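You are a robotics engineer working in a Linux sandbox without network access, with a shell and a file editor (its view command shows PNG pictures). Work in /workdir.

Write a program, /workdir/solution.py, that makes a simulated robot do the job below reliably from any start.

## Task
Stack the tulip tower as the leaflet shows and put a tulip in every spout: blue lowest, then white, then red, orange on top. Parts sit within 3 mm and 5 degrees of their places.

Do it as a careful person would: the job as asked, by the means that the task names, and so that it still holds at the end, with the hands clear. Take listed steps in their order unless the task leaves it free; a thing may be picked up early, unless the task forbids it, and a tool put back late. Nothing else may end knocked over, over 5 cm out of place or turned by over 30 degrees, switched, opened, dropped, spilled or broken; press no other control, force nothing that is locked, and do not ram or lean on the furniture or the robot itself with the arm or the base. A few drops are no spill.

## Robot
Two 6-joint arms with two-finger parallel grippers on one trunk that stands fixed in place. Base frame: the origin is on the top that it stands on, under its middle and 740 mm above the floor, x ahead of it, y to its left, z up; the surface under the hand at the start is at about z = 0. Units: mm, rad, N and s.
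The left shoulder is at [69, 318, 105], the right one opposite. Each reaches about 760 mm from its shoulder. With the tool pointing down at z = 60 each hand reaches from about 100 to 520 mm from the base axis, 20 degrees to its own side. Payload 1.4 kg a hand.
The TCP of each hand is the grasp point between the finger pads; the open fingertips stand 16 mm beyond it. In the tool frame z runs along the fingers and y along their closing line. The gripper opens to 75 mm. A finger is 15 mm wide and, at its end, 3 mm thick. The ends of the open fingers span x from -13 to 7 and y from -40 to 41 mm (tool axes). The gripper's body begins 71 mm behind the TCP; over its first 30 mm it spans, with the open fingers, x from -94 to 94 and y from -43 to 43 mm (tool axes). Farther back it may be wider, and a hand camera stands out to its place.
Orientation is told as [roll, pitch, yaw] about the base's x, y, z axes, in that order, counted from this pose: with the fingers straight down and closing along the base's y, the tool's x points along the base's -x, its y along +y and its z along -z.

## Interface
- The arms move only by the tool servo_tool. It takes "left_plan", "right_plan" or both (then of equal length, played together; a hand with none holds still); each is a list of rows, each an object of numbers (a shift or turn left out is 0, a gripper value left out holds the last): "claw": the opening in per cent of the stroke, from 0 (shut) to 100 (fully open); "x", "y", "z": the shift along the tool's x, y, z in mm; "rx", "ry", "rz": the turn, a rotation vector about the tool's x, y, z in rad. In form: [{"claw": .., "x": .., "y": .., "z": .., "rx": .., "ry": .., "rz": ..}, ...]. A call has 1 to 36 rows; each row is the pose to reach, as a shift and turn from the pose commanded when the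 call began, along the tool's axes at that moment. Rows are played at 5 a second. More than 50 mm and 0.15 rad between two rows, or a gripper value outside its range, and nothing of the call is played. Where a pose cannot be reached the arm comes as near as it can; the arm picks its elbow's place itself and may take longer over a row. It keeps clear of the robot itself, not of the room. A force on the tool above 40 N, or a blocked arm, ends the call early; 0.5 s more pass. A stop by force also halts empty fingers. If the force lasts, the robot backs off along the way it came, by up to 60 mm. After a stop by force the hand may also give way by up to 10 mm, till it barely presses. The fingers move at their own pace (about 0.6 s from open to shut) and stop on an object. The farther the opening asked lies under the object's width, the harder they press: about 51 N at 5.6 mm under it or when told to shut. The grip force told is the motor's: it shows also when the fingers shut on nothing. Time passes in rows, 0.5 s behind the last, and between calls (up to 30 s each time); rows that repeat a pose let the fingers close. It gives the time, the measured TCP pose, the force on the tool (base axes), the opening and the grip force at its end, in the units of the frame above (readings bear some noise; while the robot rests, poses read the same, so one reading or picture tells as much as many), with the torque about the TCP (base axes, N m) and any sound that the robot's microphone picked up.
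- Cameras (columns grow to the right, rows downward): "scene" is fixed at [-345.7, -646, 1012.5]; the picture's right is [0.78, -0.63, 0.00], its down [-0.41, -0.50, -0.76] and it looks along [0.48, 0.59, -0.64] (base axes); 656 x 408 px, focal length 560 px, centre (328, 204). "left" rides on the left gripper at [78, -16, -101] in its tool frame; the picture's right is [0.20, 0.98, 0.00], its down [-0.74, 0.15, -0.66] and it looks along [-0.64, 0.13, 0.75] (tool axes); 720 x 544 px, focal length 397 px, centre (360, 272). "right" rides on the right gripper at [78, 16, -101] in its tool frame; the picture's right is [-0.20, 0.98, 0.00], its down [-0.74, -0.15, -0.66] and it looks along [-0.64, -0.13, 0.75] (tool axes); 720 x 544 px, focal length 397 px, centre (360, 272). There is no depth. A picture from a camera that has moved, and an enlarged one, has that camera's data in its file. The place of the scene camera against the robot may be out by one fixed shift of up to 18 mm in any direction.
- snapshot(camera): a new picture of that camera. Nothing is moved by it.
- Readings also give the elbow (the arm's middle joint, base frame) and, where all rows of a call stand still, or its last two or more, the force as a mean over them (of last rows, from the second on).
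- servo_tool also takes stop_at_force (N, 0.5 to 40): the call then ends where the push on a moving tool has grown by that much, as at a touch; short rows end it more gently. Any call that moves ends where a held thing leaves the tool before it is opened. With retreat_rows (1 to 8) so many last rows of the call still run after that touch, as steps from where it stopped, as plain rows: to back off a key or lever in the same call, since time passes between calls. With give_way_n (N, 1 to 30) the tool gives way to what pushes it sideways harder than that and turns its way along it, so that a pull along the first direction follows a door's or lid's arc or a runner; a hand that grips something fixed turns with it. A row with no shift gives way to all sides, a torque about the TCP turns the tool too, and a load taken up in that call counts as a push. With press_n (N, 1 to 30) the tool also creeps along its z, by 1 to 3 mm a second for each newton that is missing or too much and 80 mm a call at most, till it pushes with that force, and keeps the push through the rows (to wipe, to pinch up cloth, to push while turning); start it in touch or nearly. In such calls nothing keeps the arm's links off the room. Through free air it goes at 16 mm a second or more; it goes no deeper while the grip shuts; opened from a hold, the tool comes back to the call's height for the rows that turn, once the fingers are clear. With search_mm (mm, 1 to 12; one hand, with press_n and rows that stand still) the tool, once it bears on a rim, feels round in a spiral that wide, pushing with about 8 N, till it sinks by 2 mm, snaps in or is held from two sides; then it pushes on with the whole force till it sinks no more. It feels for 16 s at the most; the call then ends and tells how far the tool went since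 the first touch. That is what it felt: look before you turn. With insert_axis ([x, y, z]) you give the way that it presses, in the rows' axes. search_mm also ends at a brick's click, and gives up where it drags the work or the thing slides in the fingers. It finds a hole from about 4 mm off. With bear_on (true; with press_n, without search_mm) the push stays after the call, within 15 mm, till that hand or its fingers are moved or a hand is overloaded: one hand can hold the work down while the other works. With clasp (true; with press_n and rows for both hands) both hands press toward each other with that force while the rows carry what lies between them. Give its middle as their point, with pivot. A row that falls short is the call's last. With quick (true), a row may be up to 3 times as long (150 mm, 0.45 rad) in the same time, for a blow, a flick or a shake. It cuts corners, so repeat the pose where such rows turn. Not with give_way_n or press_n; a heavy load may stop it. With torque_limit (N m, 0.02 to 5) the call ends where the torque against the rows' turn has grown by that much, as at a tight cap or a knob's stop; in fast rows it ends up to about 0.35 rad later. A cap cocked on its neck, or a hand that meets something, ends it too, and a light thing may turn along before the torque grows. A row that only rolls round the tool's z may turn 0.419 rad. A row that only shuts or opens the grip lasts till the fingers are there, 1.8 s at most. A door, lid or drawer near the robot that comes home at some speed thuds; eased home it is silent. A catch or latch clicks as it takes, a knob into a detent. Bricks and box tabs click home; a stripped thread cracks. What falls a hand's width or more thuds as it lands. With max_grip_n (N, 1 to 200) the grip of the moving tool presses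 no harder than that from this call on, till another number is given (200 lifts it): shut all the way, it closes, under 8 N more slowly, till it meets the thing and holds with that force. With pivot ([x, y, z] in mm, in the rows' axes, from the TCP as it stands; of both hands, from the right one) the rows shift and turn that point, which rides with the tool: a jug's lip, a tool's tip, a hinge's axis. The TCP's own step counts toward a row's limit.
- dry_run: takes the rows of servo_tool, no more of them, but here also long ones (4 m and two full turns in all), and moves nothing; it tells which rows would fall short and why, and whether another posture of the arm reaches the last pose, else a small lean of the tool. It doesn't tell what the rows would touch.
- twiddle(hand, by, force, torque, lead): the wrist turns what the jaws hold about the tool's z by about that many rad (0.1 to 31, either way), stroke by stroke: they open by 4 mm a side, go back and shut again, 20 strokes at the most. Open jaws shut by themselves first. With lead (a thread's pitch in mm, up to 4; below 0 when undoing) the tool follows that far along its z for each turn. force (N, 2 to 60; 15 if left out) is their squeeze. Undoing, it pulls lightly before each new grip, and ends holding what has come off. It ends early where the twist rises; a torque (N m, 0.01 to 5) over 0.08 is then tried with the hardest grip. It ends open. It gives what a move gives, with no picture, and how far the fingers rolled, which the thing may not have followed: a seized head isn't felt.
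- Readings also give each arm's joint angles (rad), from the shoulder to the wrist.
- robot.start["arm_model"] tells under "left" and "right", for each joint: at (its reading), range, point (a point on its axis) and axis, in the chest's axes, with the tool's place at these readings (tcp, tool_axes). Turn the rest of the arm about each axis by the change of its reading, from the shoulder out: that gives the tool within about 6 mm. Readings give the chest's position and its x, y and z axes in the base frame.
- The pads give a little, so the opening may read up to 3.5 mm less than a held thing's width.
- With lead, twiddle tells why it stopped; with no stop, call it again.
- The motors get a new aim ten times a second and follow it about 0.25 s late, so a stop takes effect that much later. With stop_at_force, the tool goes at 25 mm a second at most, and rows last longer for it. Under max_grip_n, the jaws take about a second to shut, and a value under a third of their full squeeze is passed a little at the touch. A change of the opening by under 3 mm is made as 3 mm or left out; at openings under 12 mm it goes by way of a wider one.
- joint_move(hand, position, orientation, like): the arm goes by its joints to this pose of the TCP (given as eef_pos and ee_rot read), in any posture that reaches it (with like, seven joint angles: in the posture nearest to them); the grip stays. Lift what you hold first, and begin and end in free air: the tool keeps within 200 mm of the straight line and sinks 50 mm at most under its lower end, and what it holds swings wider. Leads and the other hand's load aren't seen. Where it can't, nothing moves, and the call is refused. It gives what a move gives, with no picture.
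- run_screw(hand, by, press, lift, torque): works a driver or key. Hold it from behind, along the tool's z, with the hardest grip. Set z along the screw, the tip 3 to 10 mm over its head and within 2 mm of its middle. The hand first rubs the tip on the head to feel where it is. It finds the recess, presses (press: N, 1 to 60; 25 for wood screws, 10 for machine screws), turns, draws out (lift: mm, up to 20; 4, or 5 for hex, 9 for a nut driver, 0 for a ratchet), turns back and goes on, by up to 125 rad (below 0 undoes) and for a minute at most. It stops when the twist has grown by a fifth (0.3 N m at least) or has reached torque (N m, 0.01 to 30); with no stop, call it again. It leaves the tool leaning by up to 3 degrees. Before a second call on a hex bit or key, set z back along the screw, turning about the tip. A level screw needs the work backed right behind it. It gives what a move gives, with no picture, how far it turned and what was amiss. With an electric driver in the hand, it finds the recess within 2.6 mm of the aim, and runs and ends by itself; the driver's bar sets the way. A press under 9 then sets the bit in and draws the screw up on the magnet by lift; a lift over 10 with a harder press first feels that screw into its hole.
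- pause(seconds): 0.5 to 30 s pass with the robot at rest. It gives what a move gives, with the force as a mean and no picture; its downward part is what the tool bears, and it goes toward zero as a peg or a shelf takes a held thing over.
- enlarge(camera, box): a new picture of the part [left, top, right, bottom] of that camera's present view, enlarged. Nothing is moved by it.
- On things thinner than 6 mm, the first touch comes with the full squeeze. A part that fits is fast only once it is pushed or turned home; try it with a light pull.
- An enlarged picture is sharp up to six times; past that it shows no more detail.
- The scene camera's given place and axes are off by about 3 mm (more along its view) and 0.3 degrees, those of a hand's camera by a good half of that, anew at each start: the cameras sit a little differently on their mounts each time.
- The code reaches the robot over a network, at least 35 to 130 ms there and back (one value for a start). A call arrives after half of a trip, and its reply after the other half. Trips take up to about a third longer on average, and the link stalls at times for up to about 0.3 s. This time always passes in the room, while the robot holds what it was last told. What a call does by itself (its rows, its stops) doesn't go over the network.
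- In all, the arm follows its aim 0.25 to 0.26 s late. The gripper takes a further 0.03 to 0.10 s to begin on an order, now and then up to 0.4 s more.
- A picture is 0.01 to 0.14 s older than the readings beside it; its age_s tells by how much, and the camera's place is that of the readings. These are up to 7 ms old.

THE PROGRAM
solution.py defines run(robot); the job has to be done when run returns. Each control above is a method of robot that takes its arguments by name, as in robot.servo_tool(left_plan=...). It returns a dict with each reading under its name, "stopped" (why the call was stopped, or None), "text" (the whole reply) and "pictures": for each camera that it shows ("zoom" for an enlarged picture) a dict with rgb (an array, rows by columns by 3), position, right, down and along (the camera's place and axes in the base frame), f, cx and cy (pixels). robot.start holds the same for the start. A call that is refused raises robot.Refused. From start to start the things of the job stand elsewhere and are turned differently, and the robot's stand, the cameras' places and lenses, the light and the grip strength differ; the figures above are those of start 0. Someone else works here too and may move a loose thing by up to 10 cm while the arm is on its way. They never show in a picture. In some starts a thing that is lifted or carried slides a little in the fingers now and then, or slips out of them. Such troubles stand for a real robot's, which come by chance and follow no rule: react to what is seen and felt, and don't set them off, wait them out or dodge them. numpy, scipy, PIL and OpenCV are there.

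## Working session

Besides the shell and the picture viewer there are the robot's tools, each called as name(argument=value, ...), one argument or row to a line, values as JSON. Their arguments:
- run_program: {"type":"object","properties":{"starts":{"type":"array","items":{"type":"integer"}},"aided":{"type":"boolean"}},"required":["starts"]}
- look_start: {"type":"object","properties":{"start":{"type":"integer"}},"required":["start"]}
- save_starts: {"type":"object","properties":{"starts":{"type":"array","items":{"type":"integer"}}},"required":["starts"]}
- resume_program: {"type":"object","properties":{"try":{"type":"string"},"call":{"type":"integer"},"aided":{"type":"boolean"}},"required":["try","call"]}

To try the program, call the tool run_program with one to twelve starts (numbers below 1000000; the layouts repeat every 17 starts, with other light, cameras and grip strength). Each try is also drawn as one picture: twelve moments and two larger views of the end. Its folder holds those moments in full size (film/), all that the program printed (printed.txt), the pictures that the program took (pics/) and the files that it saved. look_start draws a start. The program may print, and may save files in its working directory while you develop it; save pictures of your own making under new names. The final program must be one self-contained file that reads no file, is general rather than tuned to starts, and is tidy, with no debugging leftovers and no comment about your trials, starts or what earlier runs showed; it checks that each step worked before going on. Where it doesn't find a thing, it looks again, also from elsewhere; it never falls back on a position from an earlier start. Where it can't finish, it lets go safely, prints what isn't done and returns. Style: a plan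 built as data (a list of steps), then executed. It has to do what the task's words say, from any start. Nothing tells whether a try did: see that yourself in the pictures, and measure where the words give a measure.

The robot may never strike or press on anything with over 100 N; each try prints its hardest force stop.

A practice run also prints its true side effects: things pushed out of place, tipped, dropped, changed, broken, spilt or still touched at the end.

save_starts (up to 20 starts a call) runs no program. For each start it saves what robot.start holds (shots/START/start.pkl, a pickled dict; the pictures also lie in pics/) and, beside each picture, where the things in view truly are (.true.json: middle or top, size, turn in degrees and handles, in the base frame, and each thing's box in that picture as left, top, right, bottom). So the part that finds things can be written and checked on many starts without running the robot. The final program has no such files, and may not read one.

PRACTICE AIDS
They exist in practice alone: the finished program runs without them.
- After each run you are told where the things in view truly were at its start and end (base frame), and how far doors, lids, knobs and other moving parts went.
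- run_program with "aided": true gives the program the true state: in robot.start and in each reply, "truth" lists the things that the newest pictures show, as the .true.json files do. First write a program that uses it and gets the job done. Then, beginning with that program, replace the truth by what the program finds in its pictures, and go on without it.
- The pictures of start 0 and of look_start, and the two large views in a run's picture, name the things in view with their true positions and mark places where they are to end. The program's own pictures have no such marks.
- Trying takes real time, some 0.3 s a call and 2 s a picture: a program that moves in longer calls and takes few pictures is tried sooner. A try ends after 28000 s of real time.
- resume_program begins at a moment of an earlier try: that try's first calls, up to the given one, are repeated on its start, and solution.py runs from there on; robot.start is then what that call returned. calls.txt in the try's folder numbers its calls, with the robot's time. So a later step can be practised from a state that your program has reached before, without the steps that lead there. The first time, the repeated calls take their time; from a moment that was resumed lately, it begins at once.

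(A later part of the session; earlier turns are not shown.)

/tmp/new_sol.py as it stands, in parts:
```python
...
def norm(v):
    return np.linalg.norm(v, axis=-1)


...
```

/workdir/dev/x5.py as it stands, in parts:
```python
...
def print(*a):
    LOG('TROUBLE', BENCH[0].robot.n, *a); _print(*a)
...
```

run_program(
  starts=[315,317,318,319,321,322,323,324,325,326],
)

```text
start 315: the program ran to its end; ended at 1420 s after 728 calls; force stops 0; side effects: none; picture: runs/041_start315/film.png
truly, at the start (base frame, mm): large tower tier middle [270.0, -49.0, 29.0], turned -36.0 degrees; medium tower tier middle [544.0, 420.0, 29.0], turned -116.0 degrees; small tower tier middle [371.0, 337.0, 29.0], turned -107.0 degrees; tower spire middle [161.0, 216.0, 35.0], turned -96.0 degrees; blue wooden tulip middle [241.0, 486.0, 66.0], turned -57.0 degrees; blue wooden tulip middle [385.0, -169.0, 66.0], turned -95.0 degrees; blue wooden tulip middle [341.0, 492.0, 65.0], turned -39.0 degrees; blue wooden tulip middle [335.0, -211.0, 66.0], turned -95.0 degrees; white wooden tulip middle [305.0, 473.0, 66.0], turned -57.0 degrees; white wooden tulip middle [293.0, -161.0, 66.0], turned -95.0 degrees; white wooden tulip middle [357.0, 561.0, 66.0], turned -57.0 degrees; white wooden tulip middle [427.0, -219.0, 66.0], turned -95.0 degrees; red wooden tulip middle [318.0, 536.0, 66.0], turned -57.0 degrees; red wooden tulip middle [284.0, -207.0, 66.0], turned -95.0 degrees; red wooden tulip middle [382.0, 523.0, 66.0], turned -57.0 degrees; red wooden tulip middle [339.0, -165.0, 66.0], turned -95.0 degrees
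truly, at the end (base frame, mm): large tower tier middle [341.0, 149.0, 80.0], turned 0.0 degrees; medium tower tier middle [340.0, 149.0, 130.0], turned -90.0 degrees; small tower tier middle [340.0, 150.0, 180.0], turned -90.0 degrees; tower spire middle [339.0, 150.0, 236.0], turned -90.0 degrees; blue wooden tulip middle [284.0, 207.0, 117.0], turned -93.0 degrees; blue wooden tulip middle [284.0, 92.0, 117.0], turned -27.0 degrees; blue wooden tulip middle [398.0, 206.0, 117.0], turned -63.0 degrees; blue wooden tulip middle [397.0, 92.0, 117.0], turned -93.0 degrees; white wooden tulip middle [288.0, 203.0, 167.0], turned -51.0 degrees; white wooden tulip middle [393.0, 96.0, 167.0], turned -53.0 degrees; white wooden tulip middle [393.0, 202.0, 167.0], turned -72.0 degrees; white wooden tulip middle [288.0, 96.0, 167.0], turned -27.0 degrees; red wooden tulip middle [291.0, 199.0, 217.0], turned -100.0 degrees; red wooden tulip middle [389.0, 101.0, 217.0], turned -40.0 degrees; red wooden tulip middle [389.0, 199.0, 217.0], turned -97.0 degrees; red wooden tulip middle [291.0, 101.0, 217.0], turned -38.0 degrees
Trying again, as the left arm stopped: it fell short.
Trying again, as the left arm stopped: it fell short.
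Trying again, as the spire can't be set down as it is held.
The tower is stacked, with a tulip in every spout.

start 317: the program ran to its end; ended at 1320 s after 682 calls; force stops 0; side effects: none; picture: runs/041_start317/film.png
truly, at the start (base frame, mm): large tower tier middle [183.0, -41.0, 29.0], turned -93.0 degrees; medium tower tier middle [339.0, 197.0, 29.0], turned 2.0 degrees; small tower tier middle [163.0, 119.0, 29.0], turned -69.0 degrees; tower spire middle [457.0, -58.0, 35.0], turned 78.0 degrees; blue wooden tulip middle [323.0, 407.0, 66.0], turned -85.0 degrees; blue wooden tulip middle [457.0, -225.0, 66.0], turned -121.0 degrees; blue wooden tulip middle [419.0, 369.0, 66.0], turned -85.0 degrees; blue wooden tulip middle [389.0, -238.0, 66.0], turned -122.0 degrees; white wooden tulip middle [373.0, 365.0, 66.0], turned -85.0 degrees; white wooden tulip middle [378.0, -178.0, 66.0], turned -121.0 degrees; white wooden tulip middle [461.0, 419.0, 66.0], turned -85.0 degrees; white wooden tulip middle [473.0, -288.0, 66.0], turned -121.0 degrees; red wooden tulip middle [415.0, 415.0, 66.0], turned -85.0 degrees; red wooden tulip middle [350.0, -215.0, 66.0], turned -121.0 degrees; red wooden tulip middle [465.0, 373.0, 66.0], turned -85.0 degrees; red wooden tulip middle [418.0, -202.0, 66.0], turned -121.0 degrees
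truly, at the end (base frame, mm): large tower tier middle [341.0, 51.0, 80.0], turned 0.0 degrees; medium tower tier middle [341.0, 51.0, 130.0], turned 1.0 degrees; small tower tier middle [342.0, 51.0, 180.0], turned -89.0 degrees; tower spire middle [342.0, 52.0, 236.0], turned -179.0 degrees; blue wooden tulip middle [284.0, 108.0, 117.0], turned -125.0 degrees; blue wooden tulip middle [283.0, -6.0, 117.0], turned -35.0 degrees; blue wooden tulip middle [398.0, 107.0, 117.0], turned -97.0 degrees; blue wooden tulip middle [398.0, -7.0, 117.0], turned -93.0 degrees; white wooden tulip middle [288.0, 103.0, 167.0], turned -106.0 degrees; white wooden tulip middle [289.0, -3.0, 167.0], turned -123.0 degrees; white wooden tulip middle [394.0, 105.0, 167.0], turned -62.0 degrees; white wooden tulip middle [395.0, -2.0, 167.0], turned -124.0 degrees; red wooden tulip middle [292.0, 99.0, 217.0], turned -143.0 degrees; red wooden tulip middle [393.0, 3.0, 217.0], turned -82.0 degrees; red wooden tulip middle [390.0, 101.0, 217.0], turned -117.0 degrees; red wooden tulip middle [294.0, 1.0, 217.0], turned -62.0 degrees
The tower is stacked, with a tulip in every spout.

start 318: the program ran to its end; ended at 1376 s after 686 calls; force stops 0; side effects: none; picture: runs/041_start318/film.png
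truly, at the start (base frame, mm): large tower tier middle [191.0, 144.0, 29.0], turned 2.0 degrees; medium tower tier middle [487.0, 447.0, 29.0], turned -9.0 degrees; small tower tier middle [500.0, 298.0, 29.0], turned 61.0 degrees; tower spire middle [265.0, 40.0, 35.0], turned 154.0 degrees; blue wooden tulip middle [167.0, 450.0, 66.0], turned -74.0 degrees; blue wooden tulip middle [308.0, -125.0, 66.0], turned -99.0 degrees; blue wooden tulip middle [268.0, 431.0, 66.0], turned -74.0 degrees; blue wooden tulip middle [255.0, -163.0, 66.0], turned -99.0 degrees; white wooden tulip middle [224.0, 418.0, 66.0], turned -74.0 degrees; white wooden tulip middle [217.0, -110.0, 66.0], turned -99.0 degrees; white wooden tulip middle [299.0, 488.0, 66.0], turned -74.0 degrees; red wooden tulip middle [255.0, 475.0, 66.0], turned -74.0 degrees; red wooden tulip middle [205.0, -155.0, 66.0], turned -99.0 degrees; red wooden tulip middle [312.0, 444.0, 66.0], turned -74.0 degrees; red wooden tulip middle [263.0, -117.0, 66.0], turned -99.0 degrees; orange wooden tulip middle [349.0, -131.0, 66.0], turned -99.0 degrees
truly, at the end (base frame, mm): large tower tier middle [339.0, 200.0, 80.0], turned 90.0 degrees; medium tower tier middle [339.0, 200.0, 130.0], turned 1.0 degrees; small tower tier middle [339.0, 201.0, 180.0], turned 90.0 degrees; tower spire middle [339.0, 201.0, 236.0], turned 180.0 degrees; blue wooden tulip middle [396.0, 258.0, 117.0], turned -87.0 degrees; blue wooden tulip middle [283.0, 142.0, 117.0], turned -27.0 degrees; blue wooden tulip middle [282.0, 257.0, 117.0], turned -92.0 degrees; blue wooden tulip middle [397.0, 144.0, 117.0], turned -83.0 degrees; white wooden tulip middle [285.0, 253.0, 167.0], turned -92.0 degrees; white wooden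 tulip middle [393.0, 148.0, 167.0], turned -116.0 degrees; white wooden tulip middle [392.0, 254.0, 167.0], turned -96.0 degrees; white wooden tulip middle [287.0, 146.0, 167.0], turned -27.0 degrees; red wooden tulip middle [290.0, 250.0, 217.0], turned -91.0 degrees; red wooden tulip middle [290.0, 152.0, 217.0], turned -75.0 degrees; red wooden tulip middle [388.0, 249.0, 217.0], turned -97.0 degrees; red wooden tulip middle [388.0, 151.0, 217.0], turned -92.0 degrees
The tower is stacked, with a tulip in every spout.

start 319: the program ran to its end; ended at 1424 s after 723 calls; force stops 0; side effects: none; picture: runs/041_start319/film.png
truly, at the start (base frame, mm): large tower tier middle [252.0, 33.0, 29.0], turned -9.0 degrees; medium tower tier middle [372.0, 356.0, 29.0], turned -46.0 degrees; small tower tier middle [190.0, 384.0, 29.0], turned -168.0 degrees; tower spire middle [176.0, -80.0, 35.0], turned -92.0 degrees; blue wooden tulip middle [284.0, 544.0, 66.0], turned -84.0 degrees; blue wooden tulip middle [338.0, -77.0, 66.0], turned -75.0 degrees; blue wooden tulip middle [380.0, 508.0, 66.0], turned -84.0 degrees; blue wooden tulip middle [306.0, -134.0, 66.0], turned -75.0 degrees; white wooden tulip middle [334.0, 503.0, 66.0], turned -84.0 degrees; white wooden tulip middle [249.0, -102.0, 66.0], turned -75.0 degrees; white wooden tulip middle [421.0, 559.0, 66.0], turned -84.0 degrees; white wooden tulip middle [395.0, -110.0, 66.0], turned -75.0 degrees; red wooden tulip middle [375.0, 554.0, 66.0], turned -84.0 degrees; red wooden tulip middle [257.0, -147.0, 66.0], turned -75.0 degrees; red wooden tulip middle [426.0, 513.0, 66.0], turned -84.0 degrees; red wooden tulip middle [294.0, -90.0, 66.0], turned -75.0 degrees
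truly, at the end (base frame, mm): large tower tier middle [290.0, 201.0, 80.0], turned 90.0 degrees; medium tower tier middle [290.0, 201.0, 130.0], turned 1.0 degrees; small tower tier middle [291.0, 202.0, 180.0], turned -178.0 degrees; tower spire middle [291.0, 202.0, 236.0], turned 2.0 degrees; blue wooden tulip middle [232.0, 258.0, 117.0], turned -50.0 degrees; blue wooden tulip middle [232.0, 144.0, 117.0], turned -2.0 degrees; blue wooden tulip middle [346.0, 258.0, 117.0], turned -87.0 degrees; blue wooden tulip middle [347.0, 144.0, 117.0], turned -83.0 degrees; white wooden tulip middle [237.0, 254.0, 167.0], turned -92.0 degrees; white wooden tulip middle [344.0, 149.0, 167.0], turned -71.0 degrees; white wooden tulip middle [342.0, 255.0, 167.0], turned -87.0 degrees; white wooden tulip middle [238.0, 147.0, 167.0], turned -26.0 degrees; red wooden tulip middle [240.0, 249.0, 217.0], turned -101.0 degrees; red wooden tulip middle [341.0, 154.0, 217.0], turned -49.0 degrees; red wooden tulip middle [339.0, 252.0, 217.0], turned -95.0 degrees; red wooden tulip middle [243.0, 152.0, 217.0], turned -33.0 degrees
The tower is stacked, with a tulip in every spout.

start 321: the program ran to its end; ended at 1470 s after 753 calls; force stops 0; side effects: none; picture: runs/041_start321/film.png
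truly, at the start (base frame, mm): large tower tier middle [224.0, -104.0, 29.0], turned -26.0 degrees; medium tower tier middle [441.0, 396.0, 29.0], turned -141.0 degrees; small tower tier middle [203.0, 270.0, 29.0], turned 44.0 degrees; tower spire middle [219.0, 70.0, 35.0], turned 165.0 degrees; blue wooden tulip middle [423.0, 78.0, 66.0], turned -58.0 degrees; blue wooden tulip middle [217.0, 446.0, 66.0], turned -127.0 degrees; blue wooden tulip middle [409.0, 15.0, 66.0], turned -58.0 degrees; white wooden tulip middle [345.0, 29.0, 66.0], turned -58.0 degrees; white wooden tulip middle [281.0, 455.0, 66.0], turned -127.0 degrees; white wooden tulip middle [486.0, 64.0, 66.0], turned -58.0 degrees; red wooden tulip middle [245.0, 483.0, 66.0], turned -127.0 degrees; red wooden tulip middle [366.0, -13.0, 66.0], turned -58.0 degrees; red wooden tulip middle [254.0, 418.0, 66.0], turned -127.0 degrees; red wooden tulip middle [384.0, 53.0, 66.0], turned -58.0 degrees; orange wooden tulip middle [458.0, 100.0, 66.0], turned -58.0 degrees; tulip tower plinth middle [340.0, 250.0, 30.0], turned -90.0 degrees
truly, at the end (base frame, mm): large tower tier middle [340.0, 251.0, 80.0], turned 0.0 degrees; medium tower tier middle [339.0, 251.0, 130.0], turned -90.0 degrees; small tower tier middle [339.0, 252.0, 180.0], turned 0.0 degrees; tower spire middle [338.0, 253.0, 236.0], turned -180.0 degrees; blue wooden tulip middle [283.0, 308.0, 117.0], turned 130.0 degrees; blue wooden tulip middle [397.0, 194.0, 117.0], turned -50.0 degrees; blue wooden tulip middle [397.0, 308.0, 117.0], turned 178.0 degrees; blue wooden tulip middle [283.0, 193.0, 117.0], turned -27.0 degrees; white wooden tulip middle [286.0, 304.0, 167.0], turned -176.0 degrees; white wooden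 tulip middle [393.0, 199.0, 167.0], turned -20.0 degrees; white wooden tulip middle [392.0, 305.0, 167.0], turned -173.0 degrees; white wooden tulip middle [287.0, 198.0, 167.0], turned -14.0 degrees; red wooden tulip middle [290.0, 301.0, 217.0], turned -152.0 degrees; red wooden tulip middle [388.0, 203.0, 217.0], turned -50.0 degrees; red wooden tulip middle [387.0, 302.0, 217.0], turned -173.0 degrees; red wooden tulip middle [289.0, 203.0, 217.0], turned -36.0 degrees
The tower is stacked, with a tulip in every spout.

start 322: the program ran to its end; ended at 1472 s after 726 calls; force stops 0; side effects: none; picture: runs/041_start322/film.png
truly, at the start (base frame, mm): large tower tier middle [193.0, 206.0, 29.0], turned 67.0 degrees; medium tower tier middle [477.0, 352.0, 29.0], turned -115.0 degrees; small tower tier middle [529.0, 605.0, 29.0], turned 114.0 degrees; tower spire middle [298.0, 148.0, 35.0], turned 158.0 degrees; blue wooden tulip middle [225.0, 440.0, 66.0], turned -70.0 degrees; blue wooden tulip middle [329.0, -53.0, 66.0], turned -121.0 degrees; blue wooden tulip middle [327.0, 429.0, 66.0], turned -70.0 degrees; blue wooden tulip middle [266.0, -69.0, 66.0], turned -121.0 degrees; white wooden tulip middle [284.0, 413.0, 66.0], turned -70.0 degrees; white wooden tulip middle [250.0, -5.0, 66.0], turned -121.0 degrees; white wooden tulip middle [355.0, 488.0, 66.0], turned -70.0 degrees; white wooden tulip middle [344.0, -116.0, 66.0], turned -121.0 degrees; red wooden tulip middle [311.0, 472.0, 66.0], turned -70.0 degrees; red wooden tulip middle [222.0, -42.0, 66.0], turned -121.0 degrees; red wooden tulip middle [370.0, 445.0, 66.0], turned -70.0 degrees; red wooden tulip middle [289.0, -29.0, 66.0], turned -121.0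 degrees
truly, at the end (base frame, mm): large tower tier middle [340.0, 250.0, 80.0], turned 0.0 degrees; medium tower tier middle [340.0, 250.0, 130.0], turned -90.0 degrees; small tower tier middle [339.0, 250.0, 180.0], turned 90.0 degrees; tower spire middle [339.0, 251.0, 236.0], turned -179.0 degrees; blue wooden tulip middle [283.0, 307.0, 117.0], turned -50.0 degrees; blue wooden tulip middle [397.0, 307.0, 118.0], turned -73.0 degrees; blue wooden tulip middle [283.0, 193.0, 117.0], turned -178.0 degrees; blue wooden tulip middle [397.0, 193.0, 117.0], turned -145.0 degrees; white wooden tulip middle [287.0, 197.0, 167.0], turned -174.0 degrees; white wooden tulip middle [393.0, 303.0, 167.0], turned -56.0 degrees; white wooden tulip middle [286.0, 303.0, 167.0], turned -84.0 degrees; white wooden tulip middle [392.0, 196.0, 167.0], turned -125.0 degrees; red wooden tulip middle [388.0, 300.0, 217.0], turned -87.0 degrees; red wooden tulip middle [388.0, 201.0, 217.0], turned -124.0 degrees; red wooden tulip middle [290.0, 299.0, 217.0], turned -68.0 degrees; red wooden tulip middle [290.0, 201.0, 217.0], turned -88.0 degrees
Trying again, as the right arm can't reach.
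The tower is stacked, with a tulip in every spout.

start 323: the program ran to its end; ended at 1315 s after 536 calls; force stops 0; side effects: none; picture: runs/041_start323/film.png
truly, at the start (base frame, mm): large tower tier middle [140.0, 34.0, 29.0], turned -172.0 degrees; medium tower tier middle [432.0, 218.0, 29.0], turned -9.0 degrees; small tower tier middle [513.0, 347.0, 29.0], turned -11.0 degrees; tower spire middle [331.0, 260.0, 35.0], turned 34.0 degrees; blue wooden tulip middle [198.0, 406.0, 66.0], turned -60.0 degrees; blue wooden tulip middle [273.0, -85.0, 66.0], turned -77.0 degrees; blue wooden tulip middle [301.0, 412.0, 66.0], turned -60.0 degrees; blue wooden tulip middle [238.0, -140.0, 66.0], turned -77.0 degrees; white wooden tulip middle [261.0, 389.0, 66.0], turned -60.0 degrees; white wooden tulip middle [183.0, -105.0, 66.0], turned -77.0 degrees; white wooden tulip middle [318.0, 475.0, 66.0], turned -60.0 degrees; white wooden tulip middle [328.0, -119.0, 66.0], turned -77.0 degrees; red wooden tulip middle [278.0, 452.0, 66.0], turned -60.0 degrees; red wooden tulip middle [189.0, -151.0, 66.0], turned -77.0 degrees; red wooden tulip middle [341.0, 435.0, 66.0], turned -60.0 degrees; red wooden tulip middle [228.0, -95.0, 66.0], turned -77.0 degrees
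truly, at the end (base frame, mm): large tower tier middle [290.0, 150.0, 80.0], turned -90.0 degrees; medium tower tier middle [290.0, 151.0, 130.0], turned 0.0 degrees; small tower tier middle [289.0, 151.0, 180.0], turned 0.0 degrees; tower spire middle [277.0, 348.0, 27.0], turned 56.0 degrees; blue wooden tulip middle [199.0, 406.0, 66.0], turned -60.0 degrees; blue wooden tulip middle [273.0, -85.0, 66.0], turned -77.0 degrees; blue wooden tulip middle [301.0, 412.0, 66.0], turned -60.0 degrees; blue wooden tulip middle [238.0, -140.0, 66.0], turned -77.0 degrees; white wooden tulip middle [261.0, 389.0, 66.0], turned -60.0 degrees; white wooden tulip middle [183.0, -105.0, 66.0], turned -77.0 degrees; white wooden tulip middle [318.0, 475.0, 66.0], turned -60.0 degrees; white wooden tulip middle [328.0, -119.0, 66.0], turned -77.0 degrees; red wooden tulip middle [278.0, 452.0, 66.0], turned -60.0 degrees; red wooden tulip middle [189.0, -151.0, 66.0], turned -77.0 degrees; red wooden tulip middle [341.0, 435.0, 66.0], turned -60.0 degrees; red wooden tulip middle [228.0, -95.0, 66.0], turned -77.0 degrees
The spire has slipped from the hand.
Trying again, as the left arm stopped: stopped in row 8 (left hand): the held thing left the tool; the commanded pose is now the measured one.
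Trying again, as no arm can bring the spire to its place.
Trying again, as no spire is to be found.
Trying again, as no spire is to be found.
Trying again, as no spire is to be found.
Trying again, as no spire is to be found.
Trying again, as no spire is to be found.
Trying again, as no spire is to be found.
Trying again, as no spire is to be found.
Trying again, as no spire is to be found.
Trying again, as no spire is to be found.
Not done: spire in every top of the small tier.
Not done: blue tulip in every spout of the large tier.
Not done: white tulip in every spout of the medium tier.
Not done: red tulip in every spout of the small tier.
Not done: orange tulip in every spout of the spire.

start 324: the program ran to its end; ended at 1410 s after 711 calls; force stops 0; side effects: none; picture: runs/041_start324/film.png
truly, at the start (base frame, mm): large tower tier middle [121.0, -124.0, 29.0], turned -125.0 degrees; medium tower tier middle [445.0, 128.0, 29.0], turned -6.0 degrees; small tower tier middle [199.0, 64.0, 29.0], turned -160.0 degrees; tower spire middle [474.0, -99.0, 35.0], turned 150.0 degrees; blue wooden tulip middle [325.0, 295.0, 66.0], turned -61.0 degrees; blue wooden tulip middle [264.0, -393.0, 66.0], turned -118.0 degrees; blue wooden tulip middle [428.0, 300.0, 66.0], turned -61.0 degrees; blue wooden tulip middle [202.0, -413.0, 66.0], turned -118.0 degrees; white wooden tulip middle [387.0, 278.0, 66.0], turned -61.0 degrees; white wooden tulip middle [182.0, -351.0, 66.0], turned -118.0 degrees; white wooden tulip middle [445.0, 363.0, 66.0], turned -61.0 degrees; white wooden tulip middle [283.0, -455.0, 66.0], turned -118.0 degrees; red wooden tulip middle [405.0, 340.0, 66.0], turned -61.0 degrees; red wooden tulip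 middle [157.0, -389.0, 66.0], turned -118.0 degrees; red wooden tulip middle [468.0, 323.0, 66.0], turned -61.0 degrees; red wooden tulip middle [223.0, -372.0, 66.0], turned -118.0 degrees
truly, at the end (base frame, mm): large tower tier middle [341.0, -50.0, 80.0], turned -90.0 degrees; medium tower tier middle [341.0, -51.0, 130.0], turned -90.0 degrees; small tower tier middle [342.0, -51.0, 180.0], turned 180.0 degrees; tower spire middle [342.0, -51.0, 236.0], turned 90.0 degrees; blue wooden tulip middle [398.0, 7.0, 118.0], turned -72.0 degrees; blue wooden tulip middle [397.0, -107.0, 117.0], turned -93.0 degrees; blue wooden tulip middle [283.0, 7.0, 117.0], turned -145.0 degrees; blue wooden tulip middle [283.0, -107.0, 117.0], turned -63.0 degrees; white wooden tulip middle [288.0, 2.0, 167.0], turned -88.0 degrees; white wooden tulip middle [394.0, -104.0, 167.0], turned -51.0 degrees; white wooden tulip middle [395.0, 2.0, 167.0], turned -141.0 degrees; white wooden tulip middle [288.0, -104.0, 167.0], turned -18.0 degrees; red wooden tulip middle [293.0, -1.0, 217.0], turned -125.0 degrees; red wooden tulip middle [293.0, -100.0, 217.0], turned -31.0 degrees; red wooden tulip middle [391.0, -1.0, 217.0], turned -87.0 degrees; red wooden tulip middle [391.0, -100.0, 217.0], turned -7.0 degrees
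The tower is stacked, with a tulip in every spout.

start 325: the program ran to its end; ended at 1399 s after 723 calls; force stops 0; side effects: none; picture: runs/041_start325/film.png
truly, at the start (base frame, mm): large tower tier middle [151.0, 444.0, 29.0], turned -150.0 degrees; medium tower tier middle [435.0, 570.0, 29.0], turned 47.0 degrees; small tower tier middle [438.0, 201.0, 29.0], turned -93.0 degrees; tower spire middle [383.0, -60.0, 35.0], turned -61.0 degrees; blue wooden tulip middle [183.0, 621.0, 66.0], turned -93.0 degrees; blue wooden tulip middle [263.0, 13.0, 66.0], turned -84.0 degrees; blue wooden tulip middle [273.0, 571.0, 66.0], turned -93.0 degrees; blue wooden tulip middle [222.0, -37.0, 66.0], turned -84.0 degrees; white wooden tulip middle [227.0, 573.0, 66.0], turned -93.0 degrees; white wooden tulip middle [171.0, 3.0, 66.0], turned -84.0 degrees; white wooden tulip middle [321.0, 615.0, 66.0], turned -93.0 degrees; white wooden tulip middle [313.0, -28.0, 66.0], turned -84.0 degrees; red wooden tulip middle [275.0, 617.0, 66.0], turned -93.0 degrees; red wooden tulip middle [171.0, -43.0, 66.0], turned -84.0 degrees; red wooden tulip middle [319.0, 569.0, 66.0], turned -93.0 degrees; red wooden tulip middle [217.0, 8.0, 66.0], turned -84.0 degrees
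truly, at the end (base frame, mm): large tower tier middle [289.0, 300.0, 80.0], turned 180.0 degrees; medium tower tier middle [289.0, 300.0, 130.0], turned -2.0 degrees; small tower tier middle [289.0, 300.0, 180.0], turned -90.0 degrees; tower spire middle [288.0, 299.0, 236.0], turned -90.0 degrees; blue wooden tulip middle [232.0, 357.0, 117.0], turned -40.0 degrees; blue wooden tulip middle [346.0, 242.0, 117.0], turned -7.0 degrees; blue wooden tulip middle [347.0, 357.0, 117.0], turned -88.0 degrees; blue wooden tulip middle [232.0, 243.0, 117.0], turned -27.0 degrees; white wooden tulip middle [341.0, 246.0, 167.0], turned -179.0 degrees; white wooden tulip middle [343.0, 352.0, 167.0], turned 5.0 degrees; white wooden tulip middle [238.0, 355.0, 167.0], turned -8.0 degrees; white wooden tulip middle [235.0, 249.0, 167.0], turned -17.0 degrees; red wooden tulip middle [240.0, 349.0, 217.0], turned -18.0 degrees; red wooden tulip middle [338.0, 251.0, 217.0], turned -84.0 degrees; red wooden tulip middle [338.0, 349.0, 217.0], turned -97.0 degrees; red wooden tulip middle [240.0, 251.0, 217.0], turned -60.0 degrees
Trying again, as the large tier is not where it was.
The tower is stacked, with a tulip in every spout.

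start 326: the program ran to its end; ended at 1424 s after 720 calls; force stops 0; side effects: none; picture: runs/041_start326/film.png
truly, at the start (base frame, mm): large tower tier middle [140.0, -95.0, 29.0], turned -122.0 degrees; medium tower tier middle [328.0, 232.0, 29.0], turned 179.0 degrees; small tower tier middle [136.0, 143.0, 29.0], turned 65.0 degrees; tower spire middle [502.0, 113.0, 35.0], turned -123.0 degrees; blue wooden tulip middle [280.0, 400.0, 66.0], turned -78.0 degrees; blue wooden tulip middle [368.0, -307.0, 66.0], turned -119.0 degrees; blue wooden tulip middle [379.0, 374.0, 66.0], turned -78.0 degrees; blue wooden tulip middle [305.0, -325.0, 66.0], turned -119.0 degrees; white wooden tulip middle [334.0, 365.0, 66.0], turned -78.0 degrees; white wooden tulip middle [287.0, -263.0, 66.0], turned -119.0 degrees; white wooden tulip middle [415.0, 429.0, 66.0], turned -78.0 degrees; white wooden tulip middle [386.0, -370.0, 66.0], turned -119.0 degrees; red wooden tulip middle [370.0, 420.0, 66.0], turned -78.0 degrees; red wooden tulip middle [261.0, -300.0, 66.0], turned -119.0 degrees; red wooden tulip middle [424.0, 384.0, 66.0], turned -78.0 degrees; red wooden tulip middle [328.0, -285.0, 66.0], turned -119.0 degrees
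truly, at the end (base frame, mm): large tower tier middle [340.0, 50.0, 80.0], turned -90.0 degrees; medium tower tier middle [340.0, 49.0, 130.0], turned 180.0 degrees; small tower tier middle [341.0, 49.0, 180.0], turned 90.0 degrees; tower spire middle [340.0, 49.0, 236.0], turned -90.0 degrees; blue wooden tulip middle [283.0, 107.0, 117.0], turned -125.0 degrees; blue wooden tulip middle [397.0, -7.0, 117.0], turned -84.0 degrees; blue wooden tulip middle [397.0, 106.0, 117.0], turned -97.0 degrees; blue wooden tulip middle [282.0, -7.0, 117.0], turned -35.0 degrees; white wooden tulip middle [287.0, 102.0, 167.0], turned -81.0 degrees; white wooden tulip middle [393.0, -4.0, 167.0], turned -84.0 degrees; white wooden tulip middle [393.0, 101.0, 167.0], turned -70.0 degrees; white wooden tulip middle [287.0, -4.0, 167.0], turned 5.0 degrees; red wooden tulip middle [292.0, 98.0, 217.0], turned -138.0 degrees; red wooden tulip middle [291.0, 0.0, 217.0], turned -56.0 degrees; red wooden tulip middle [390.0, 97.0, 217.0], turned 179.0 degrees; red wooden tulip middle [389.0, 0.0, 217.0], turned -74.0 degrees
The tower is stacked, with a tulip in every spout.
```

```bash
cd /workdir; python dev/ends.py 041; md5sum solution.py runs/041_start315/solution.py /tmp/final_candidate_4.py; cat dev/ends.py; awk 'length>120' solution.py | wc -l; grep -n "^import\|^from" solution.py; grep -n "#" solution.py | grep -v "# ----"
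```

```text
640 400 ['/workdir/runs/041_start326/film/09_1045s.png', '/workdir/runs/041_start326/film/10_1225s.png', '/workdir/runs/041_start326/film/11_1424s.png']
e854744e96c9d97791180476ccbf0564  solution.py
e854744e96c9d97791180476ccbf0564  runs/041_start315/solution.py
e854744e96c9d97791180476ccbf0564  /tmp/final_candidate_4.py
import sys,glob,numpy as np
from PIL import Image,ImageDraw
ds=sorted(glob.glob('/workdir/runs/%s_start*'%sys.argv[1]));ims=[]
for d in ds:
    fs=sorted(glob.glob(d+'/film/*'))
    if not fs: continue
    im=Image.open(fs[-1]).convert('RGB');ImageDraw.Draw(im).text((5,20),d.split('/')[-1],fill=(255,255,0));ims.append(im)
w,h=ims[0].size;print(w,h,fs[-3:]);c=3;r=(len(ims)+c-1)//c
W=Image.new('RGB',(w*c,h*r))
for k,i in enumerate(ims): W.paste(i,(k%c*w,k//c*h))
W.save('/tmp/m.png')
0
6:import contextlib
7:import copy
8:import itertools
9:from dataclasses import dataclass, field
11:import cv2
12:import numpy as np
13:from scipy import linalg, ndimage
14:from scipy.optimize import linear_sum_assignment
15:from scipy.sparse import csgraph
16:from scipy.spatial import ConvexHull
17:from scipy.spatial.distance import cdist
18:from scipy.spatial.transform import Rotation
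551:        unshaded = hue / ramp(red, -60, 160)  # Orange turns reddish in the shade.
1941:# Each push: how far past its place a thing is sent, and how far short of it it may then seem.
```

View /tmp/m.png

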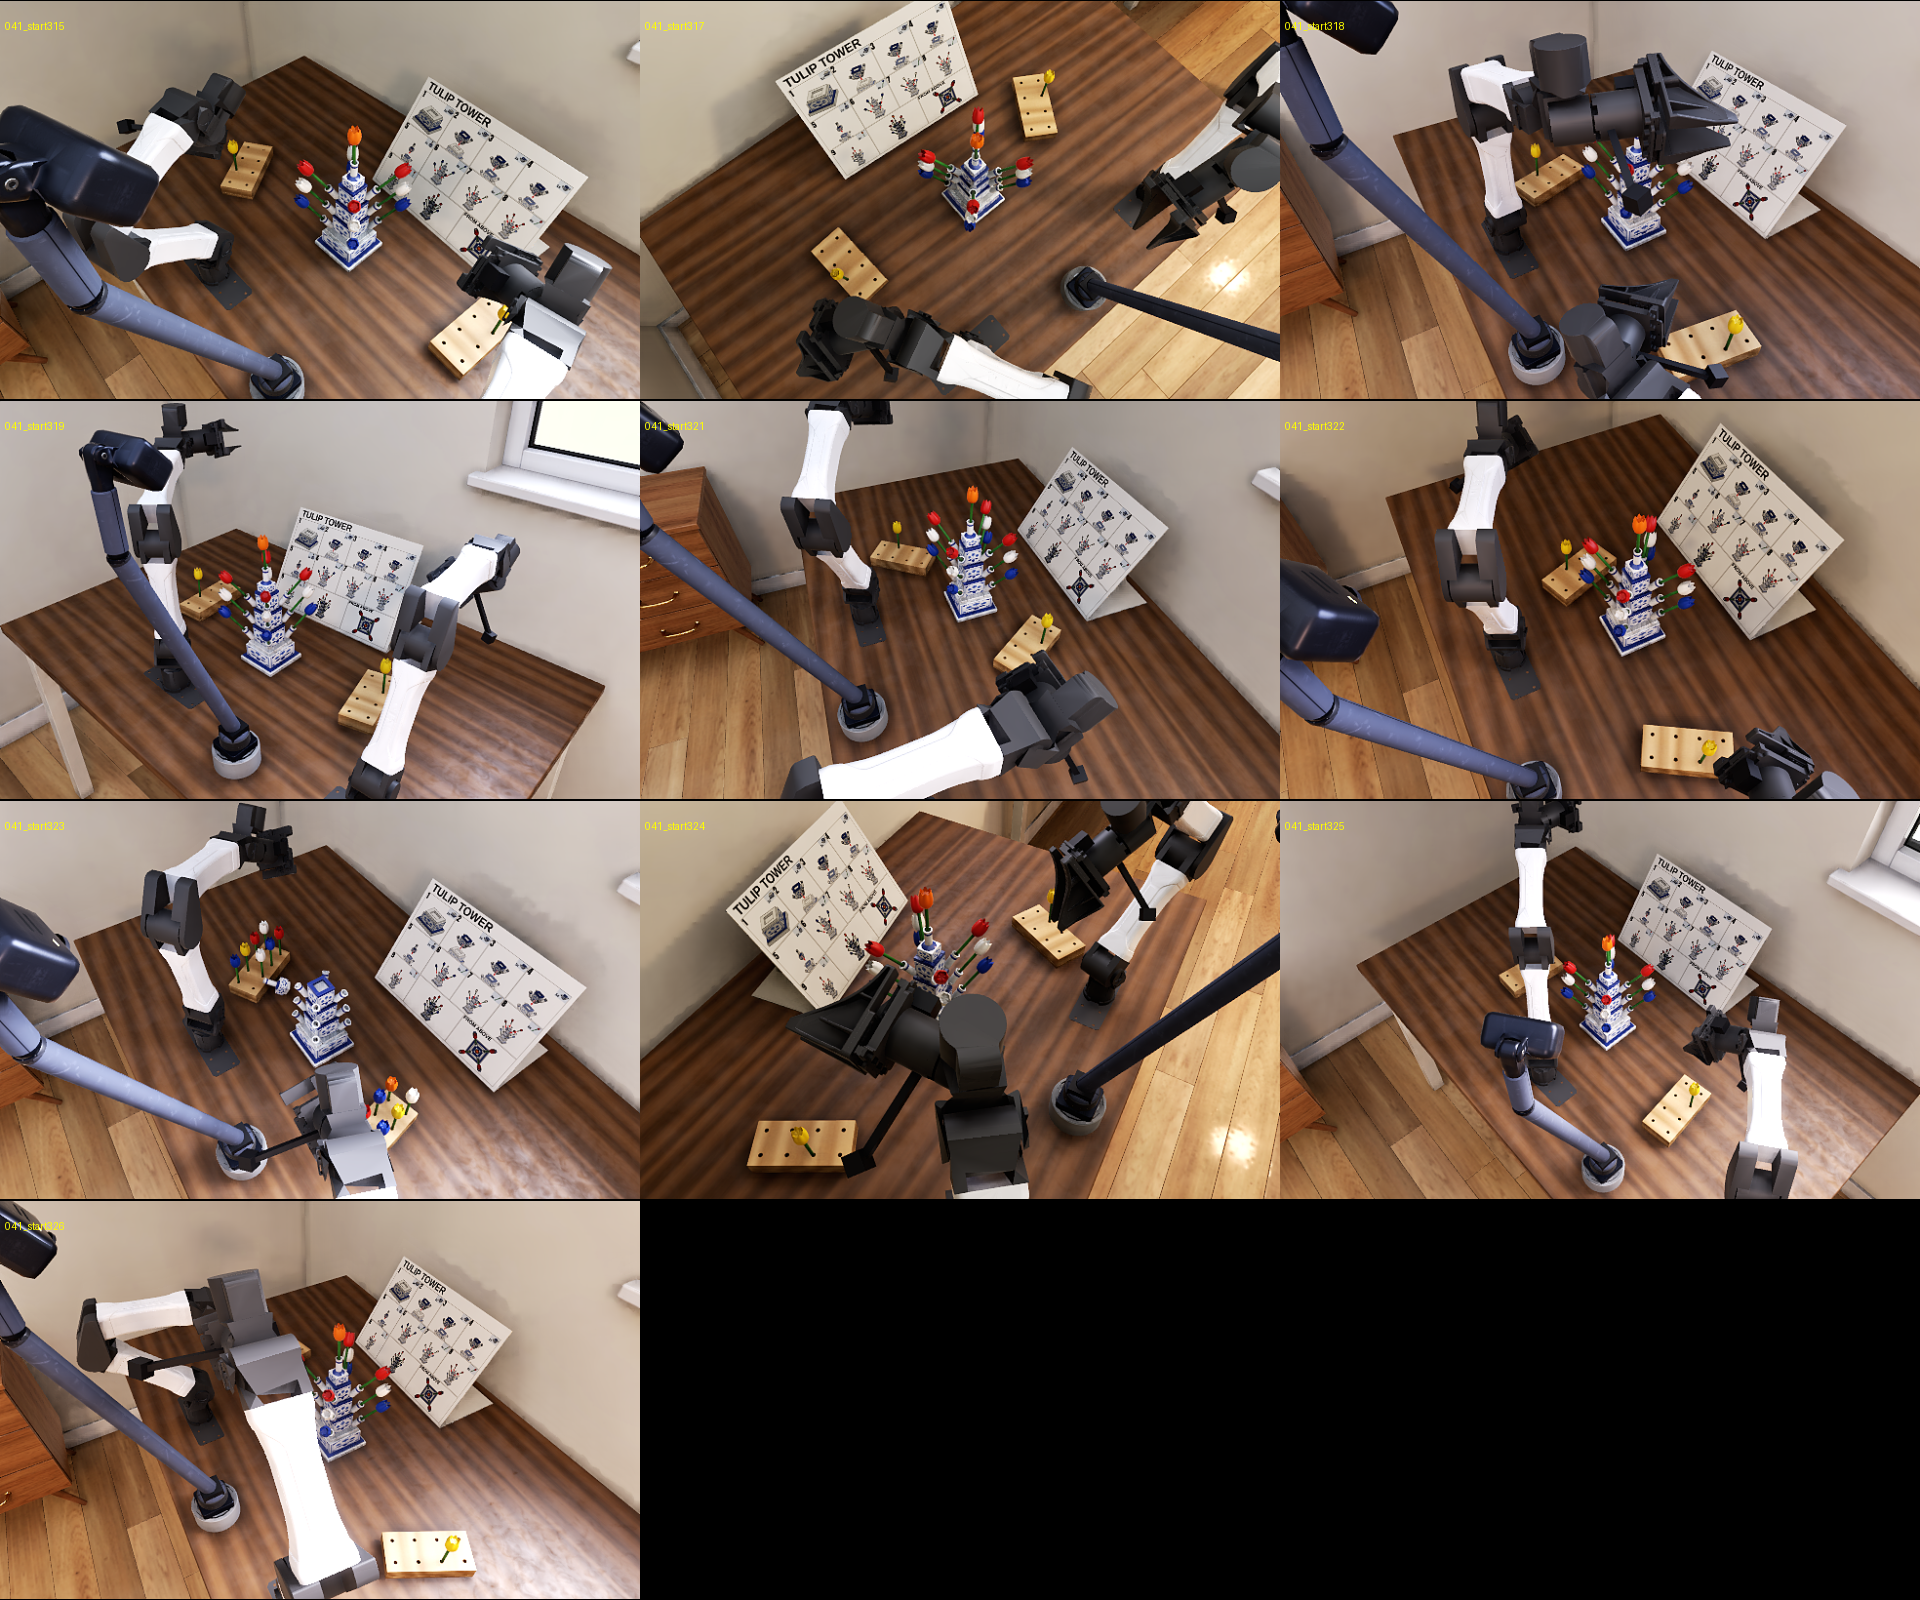

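View /workdir/runs/041_start323/film.png

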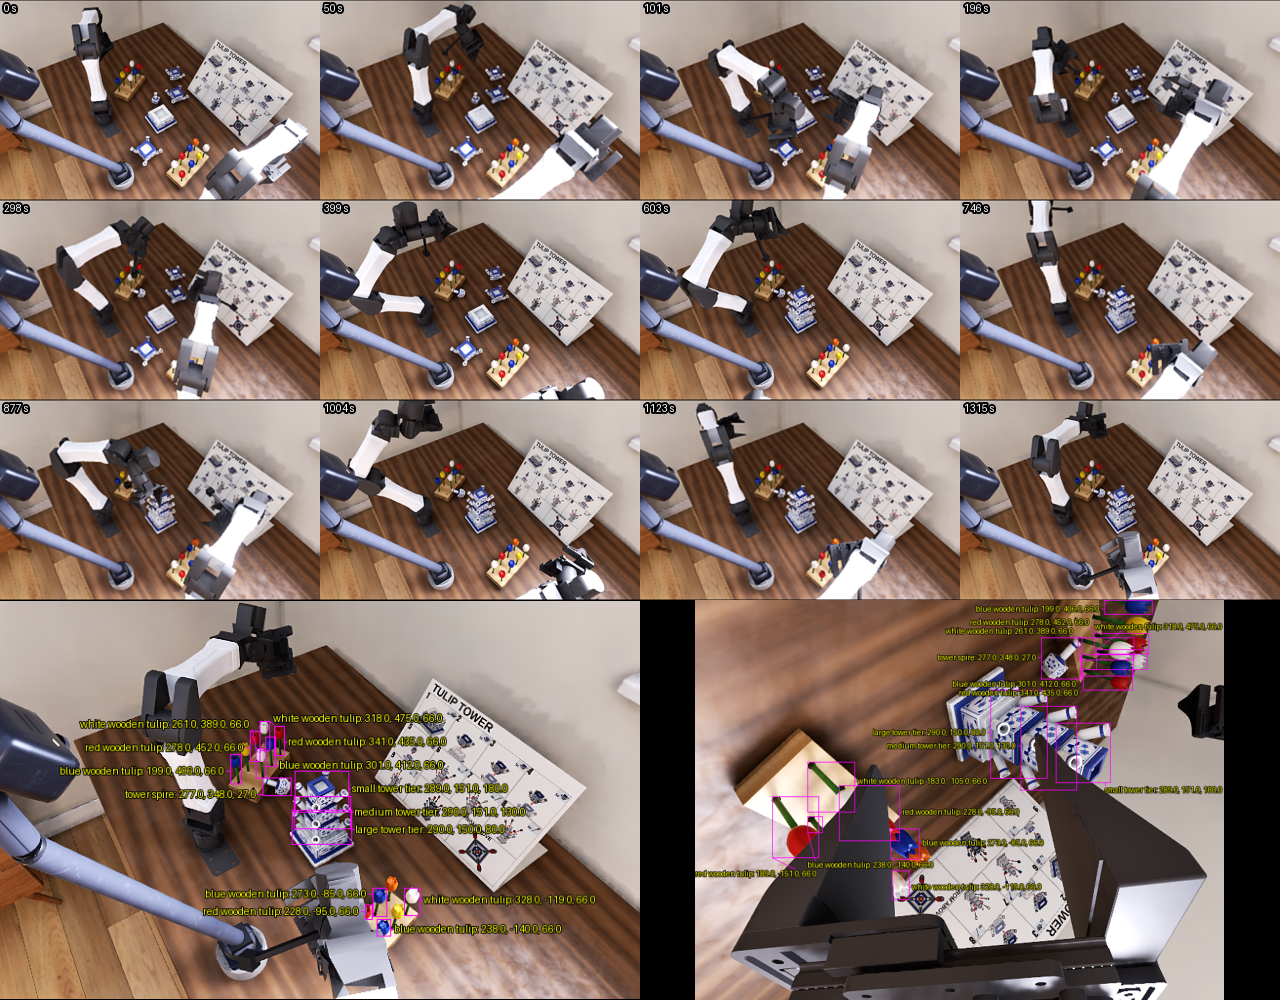

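```bash
cd /workdir/runs; python - <<'E'
import glob,cv2,numpy as np
rows=[]
for s in (318,321):
    fs=sorted(glob.glob(f'041_start{s}/pics/*.png'))[-3:]
    rows.append(np.hstack([cv2.resize(cv2.imread(f),(560,400)) for f in fs]))
cv2.imwrite('/tmp/a.png',np.vstack(rows))
E
python - <<'E'
import numpy as np
T={315:[(340,150),(341,149),(340,149),(340,150),(339,150)],317:[(340,50),(341,51),(341,51),(342,51),(342,52)],318:[(340,200),(339,200),(339,200),(339,201),(339,201)],319:[(290,200),(290,201),(290,201),(291,202),(291,202)],321:[(340,250),(340,251),(339,251),(339,252),(338,253)],322:[(340,250),(340,250),(340,250),(339,250),(339,251)],324:[(340,-50),(341,-50),(341,-51),(342,-51),(342,-51)],325:[(290,300),(289,300),(289,300),(289,300),(288,299)],326:[(340,50),(340,50),(340,49),(341,49),(340,49)]}
for s,p in T.items():
    p=np.array(p,float);print(s,'to part below %.1f'%np.linalg.norm(np.diff(p,axis=0),axis=1).max(),'to plinth axis %.1f'%np.linalg.norm(p-p[0],axis=1).max())
E
grep -h -o '"tulip tower plinth", "centre": [^]]*]' ../shots/3{15,17,18,19,21,22,24,25,26}/pics/000_scene.true.json
```

```text
315 to part below 1.4 to plinth axis 1.4
317 to part below 1.4 to plinth axis 2.8
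318 to part below 1.0 to plinth axis 1.4
319 to part below 1.4 to plinth axis 2.2
321 to part below 1.4 to plinth axis 3.6
322 to part below 1.0 to plinth axis 1.4
324 to part below 1.0 to plinth axis 2.2
325 to part below 1.4 to plinth axis 2.2
326 to part below 1.0 to plinth axis 1.4
"tulip tower plinth", "centre": [340.0, 250.0, 30.0]
```

View /tmp/a.png

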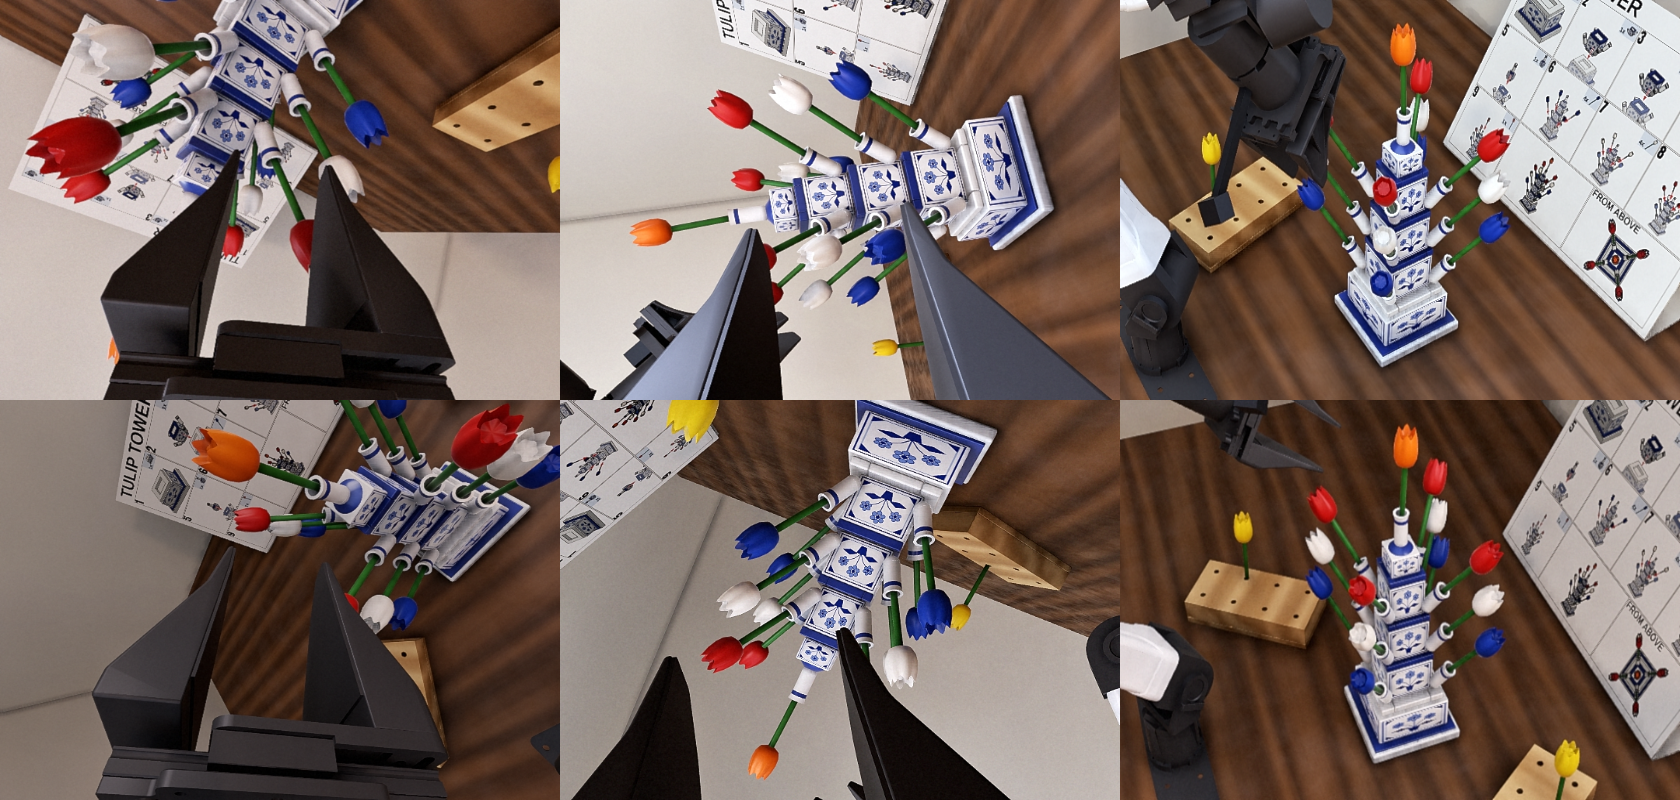

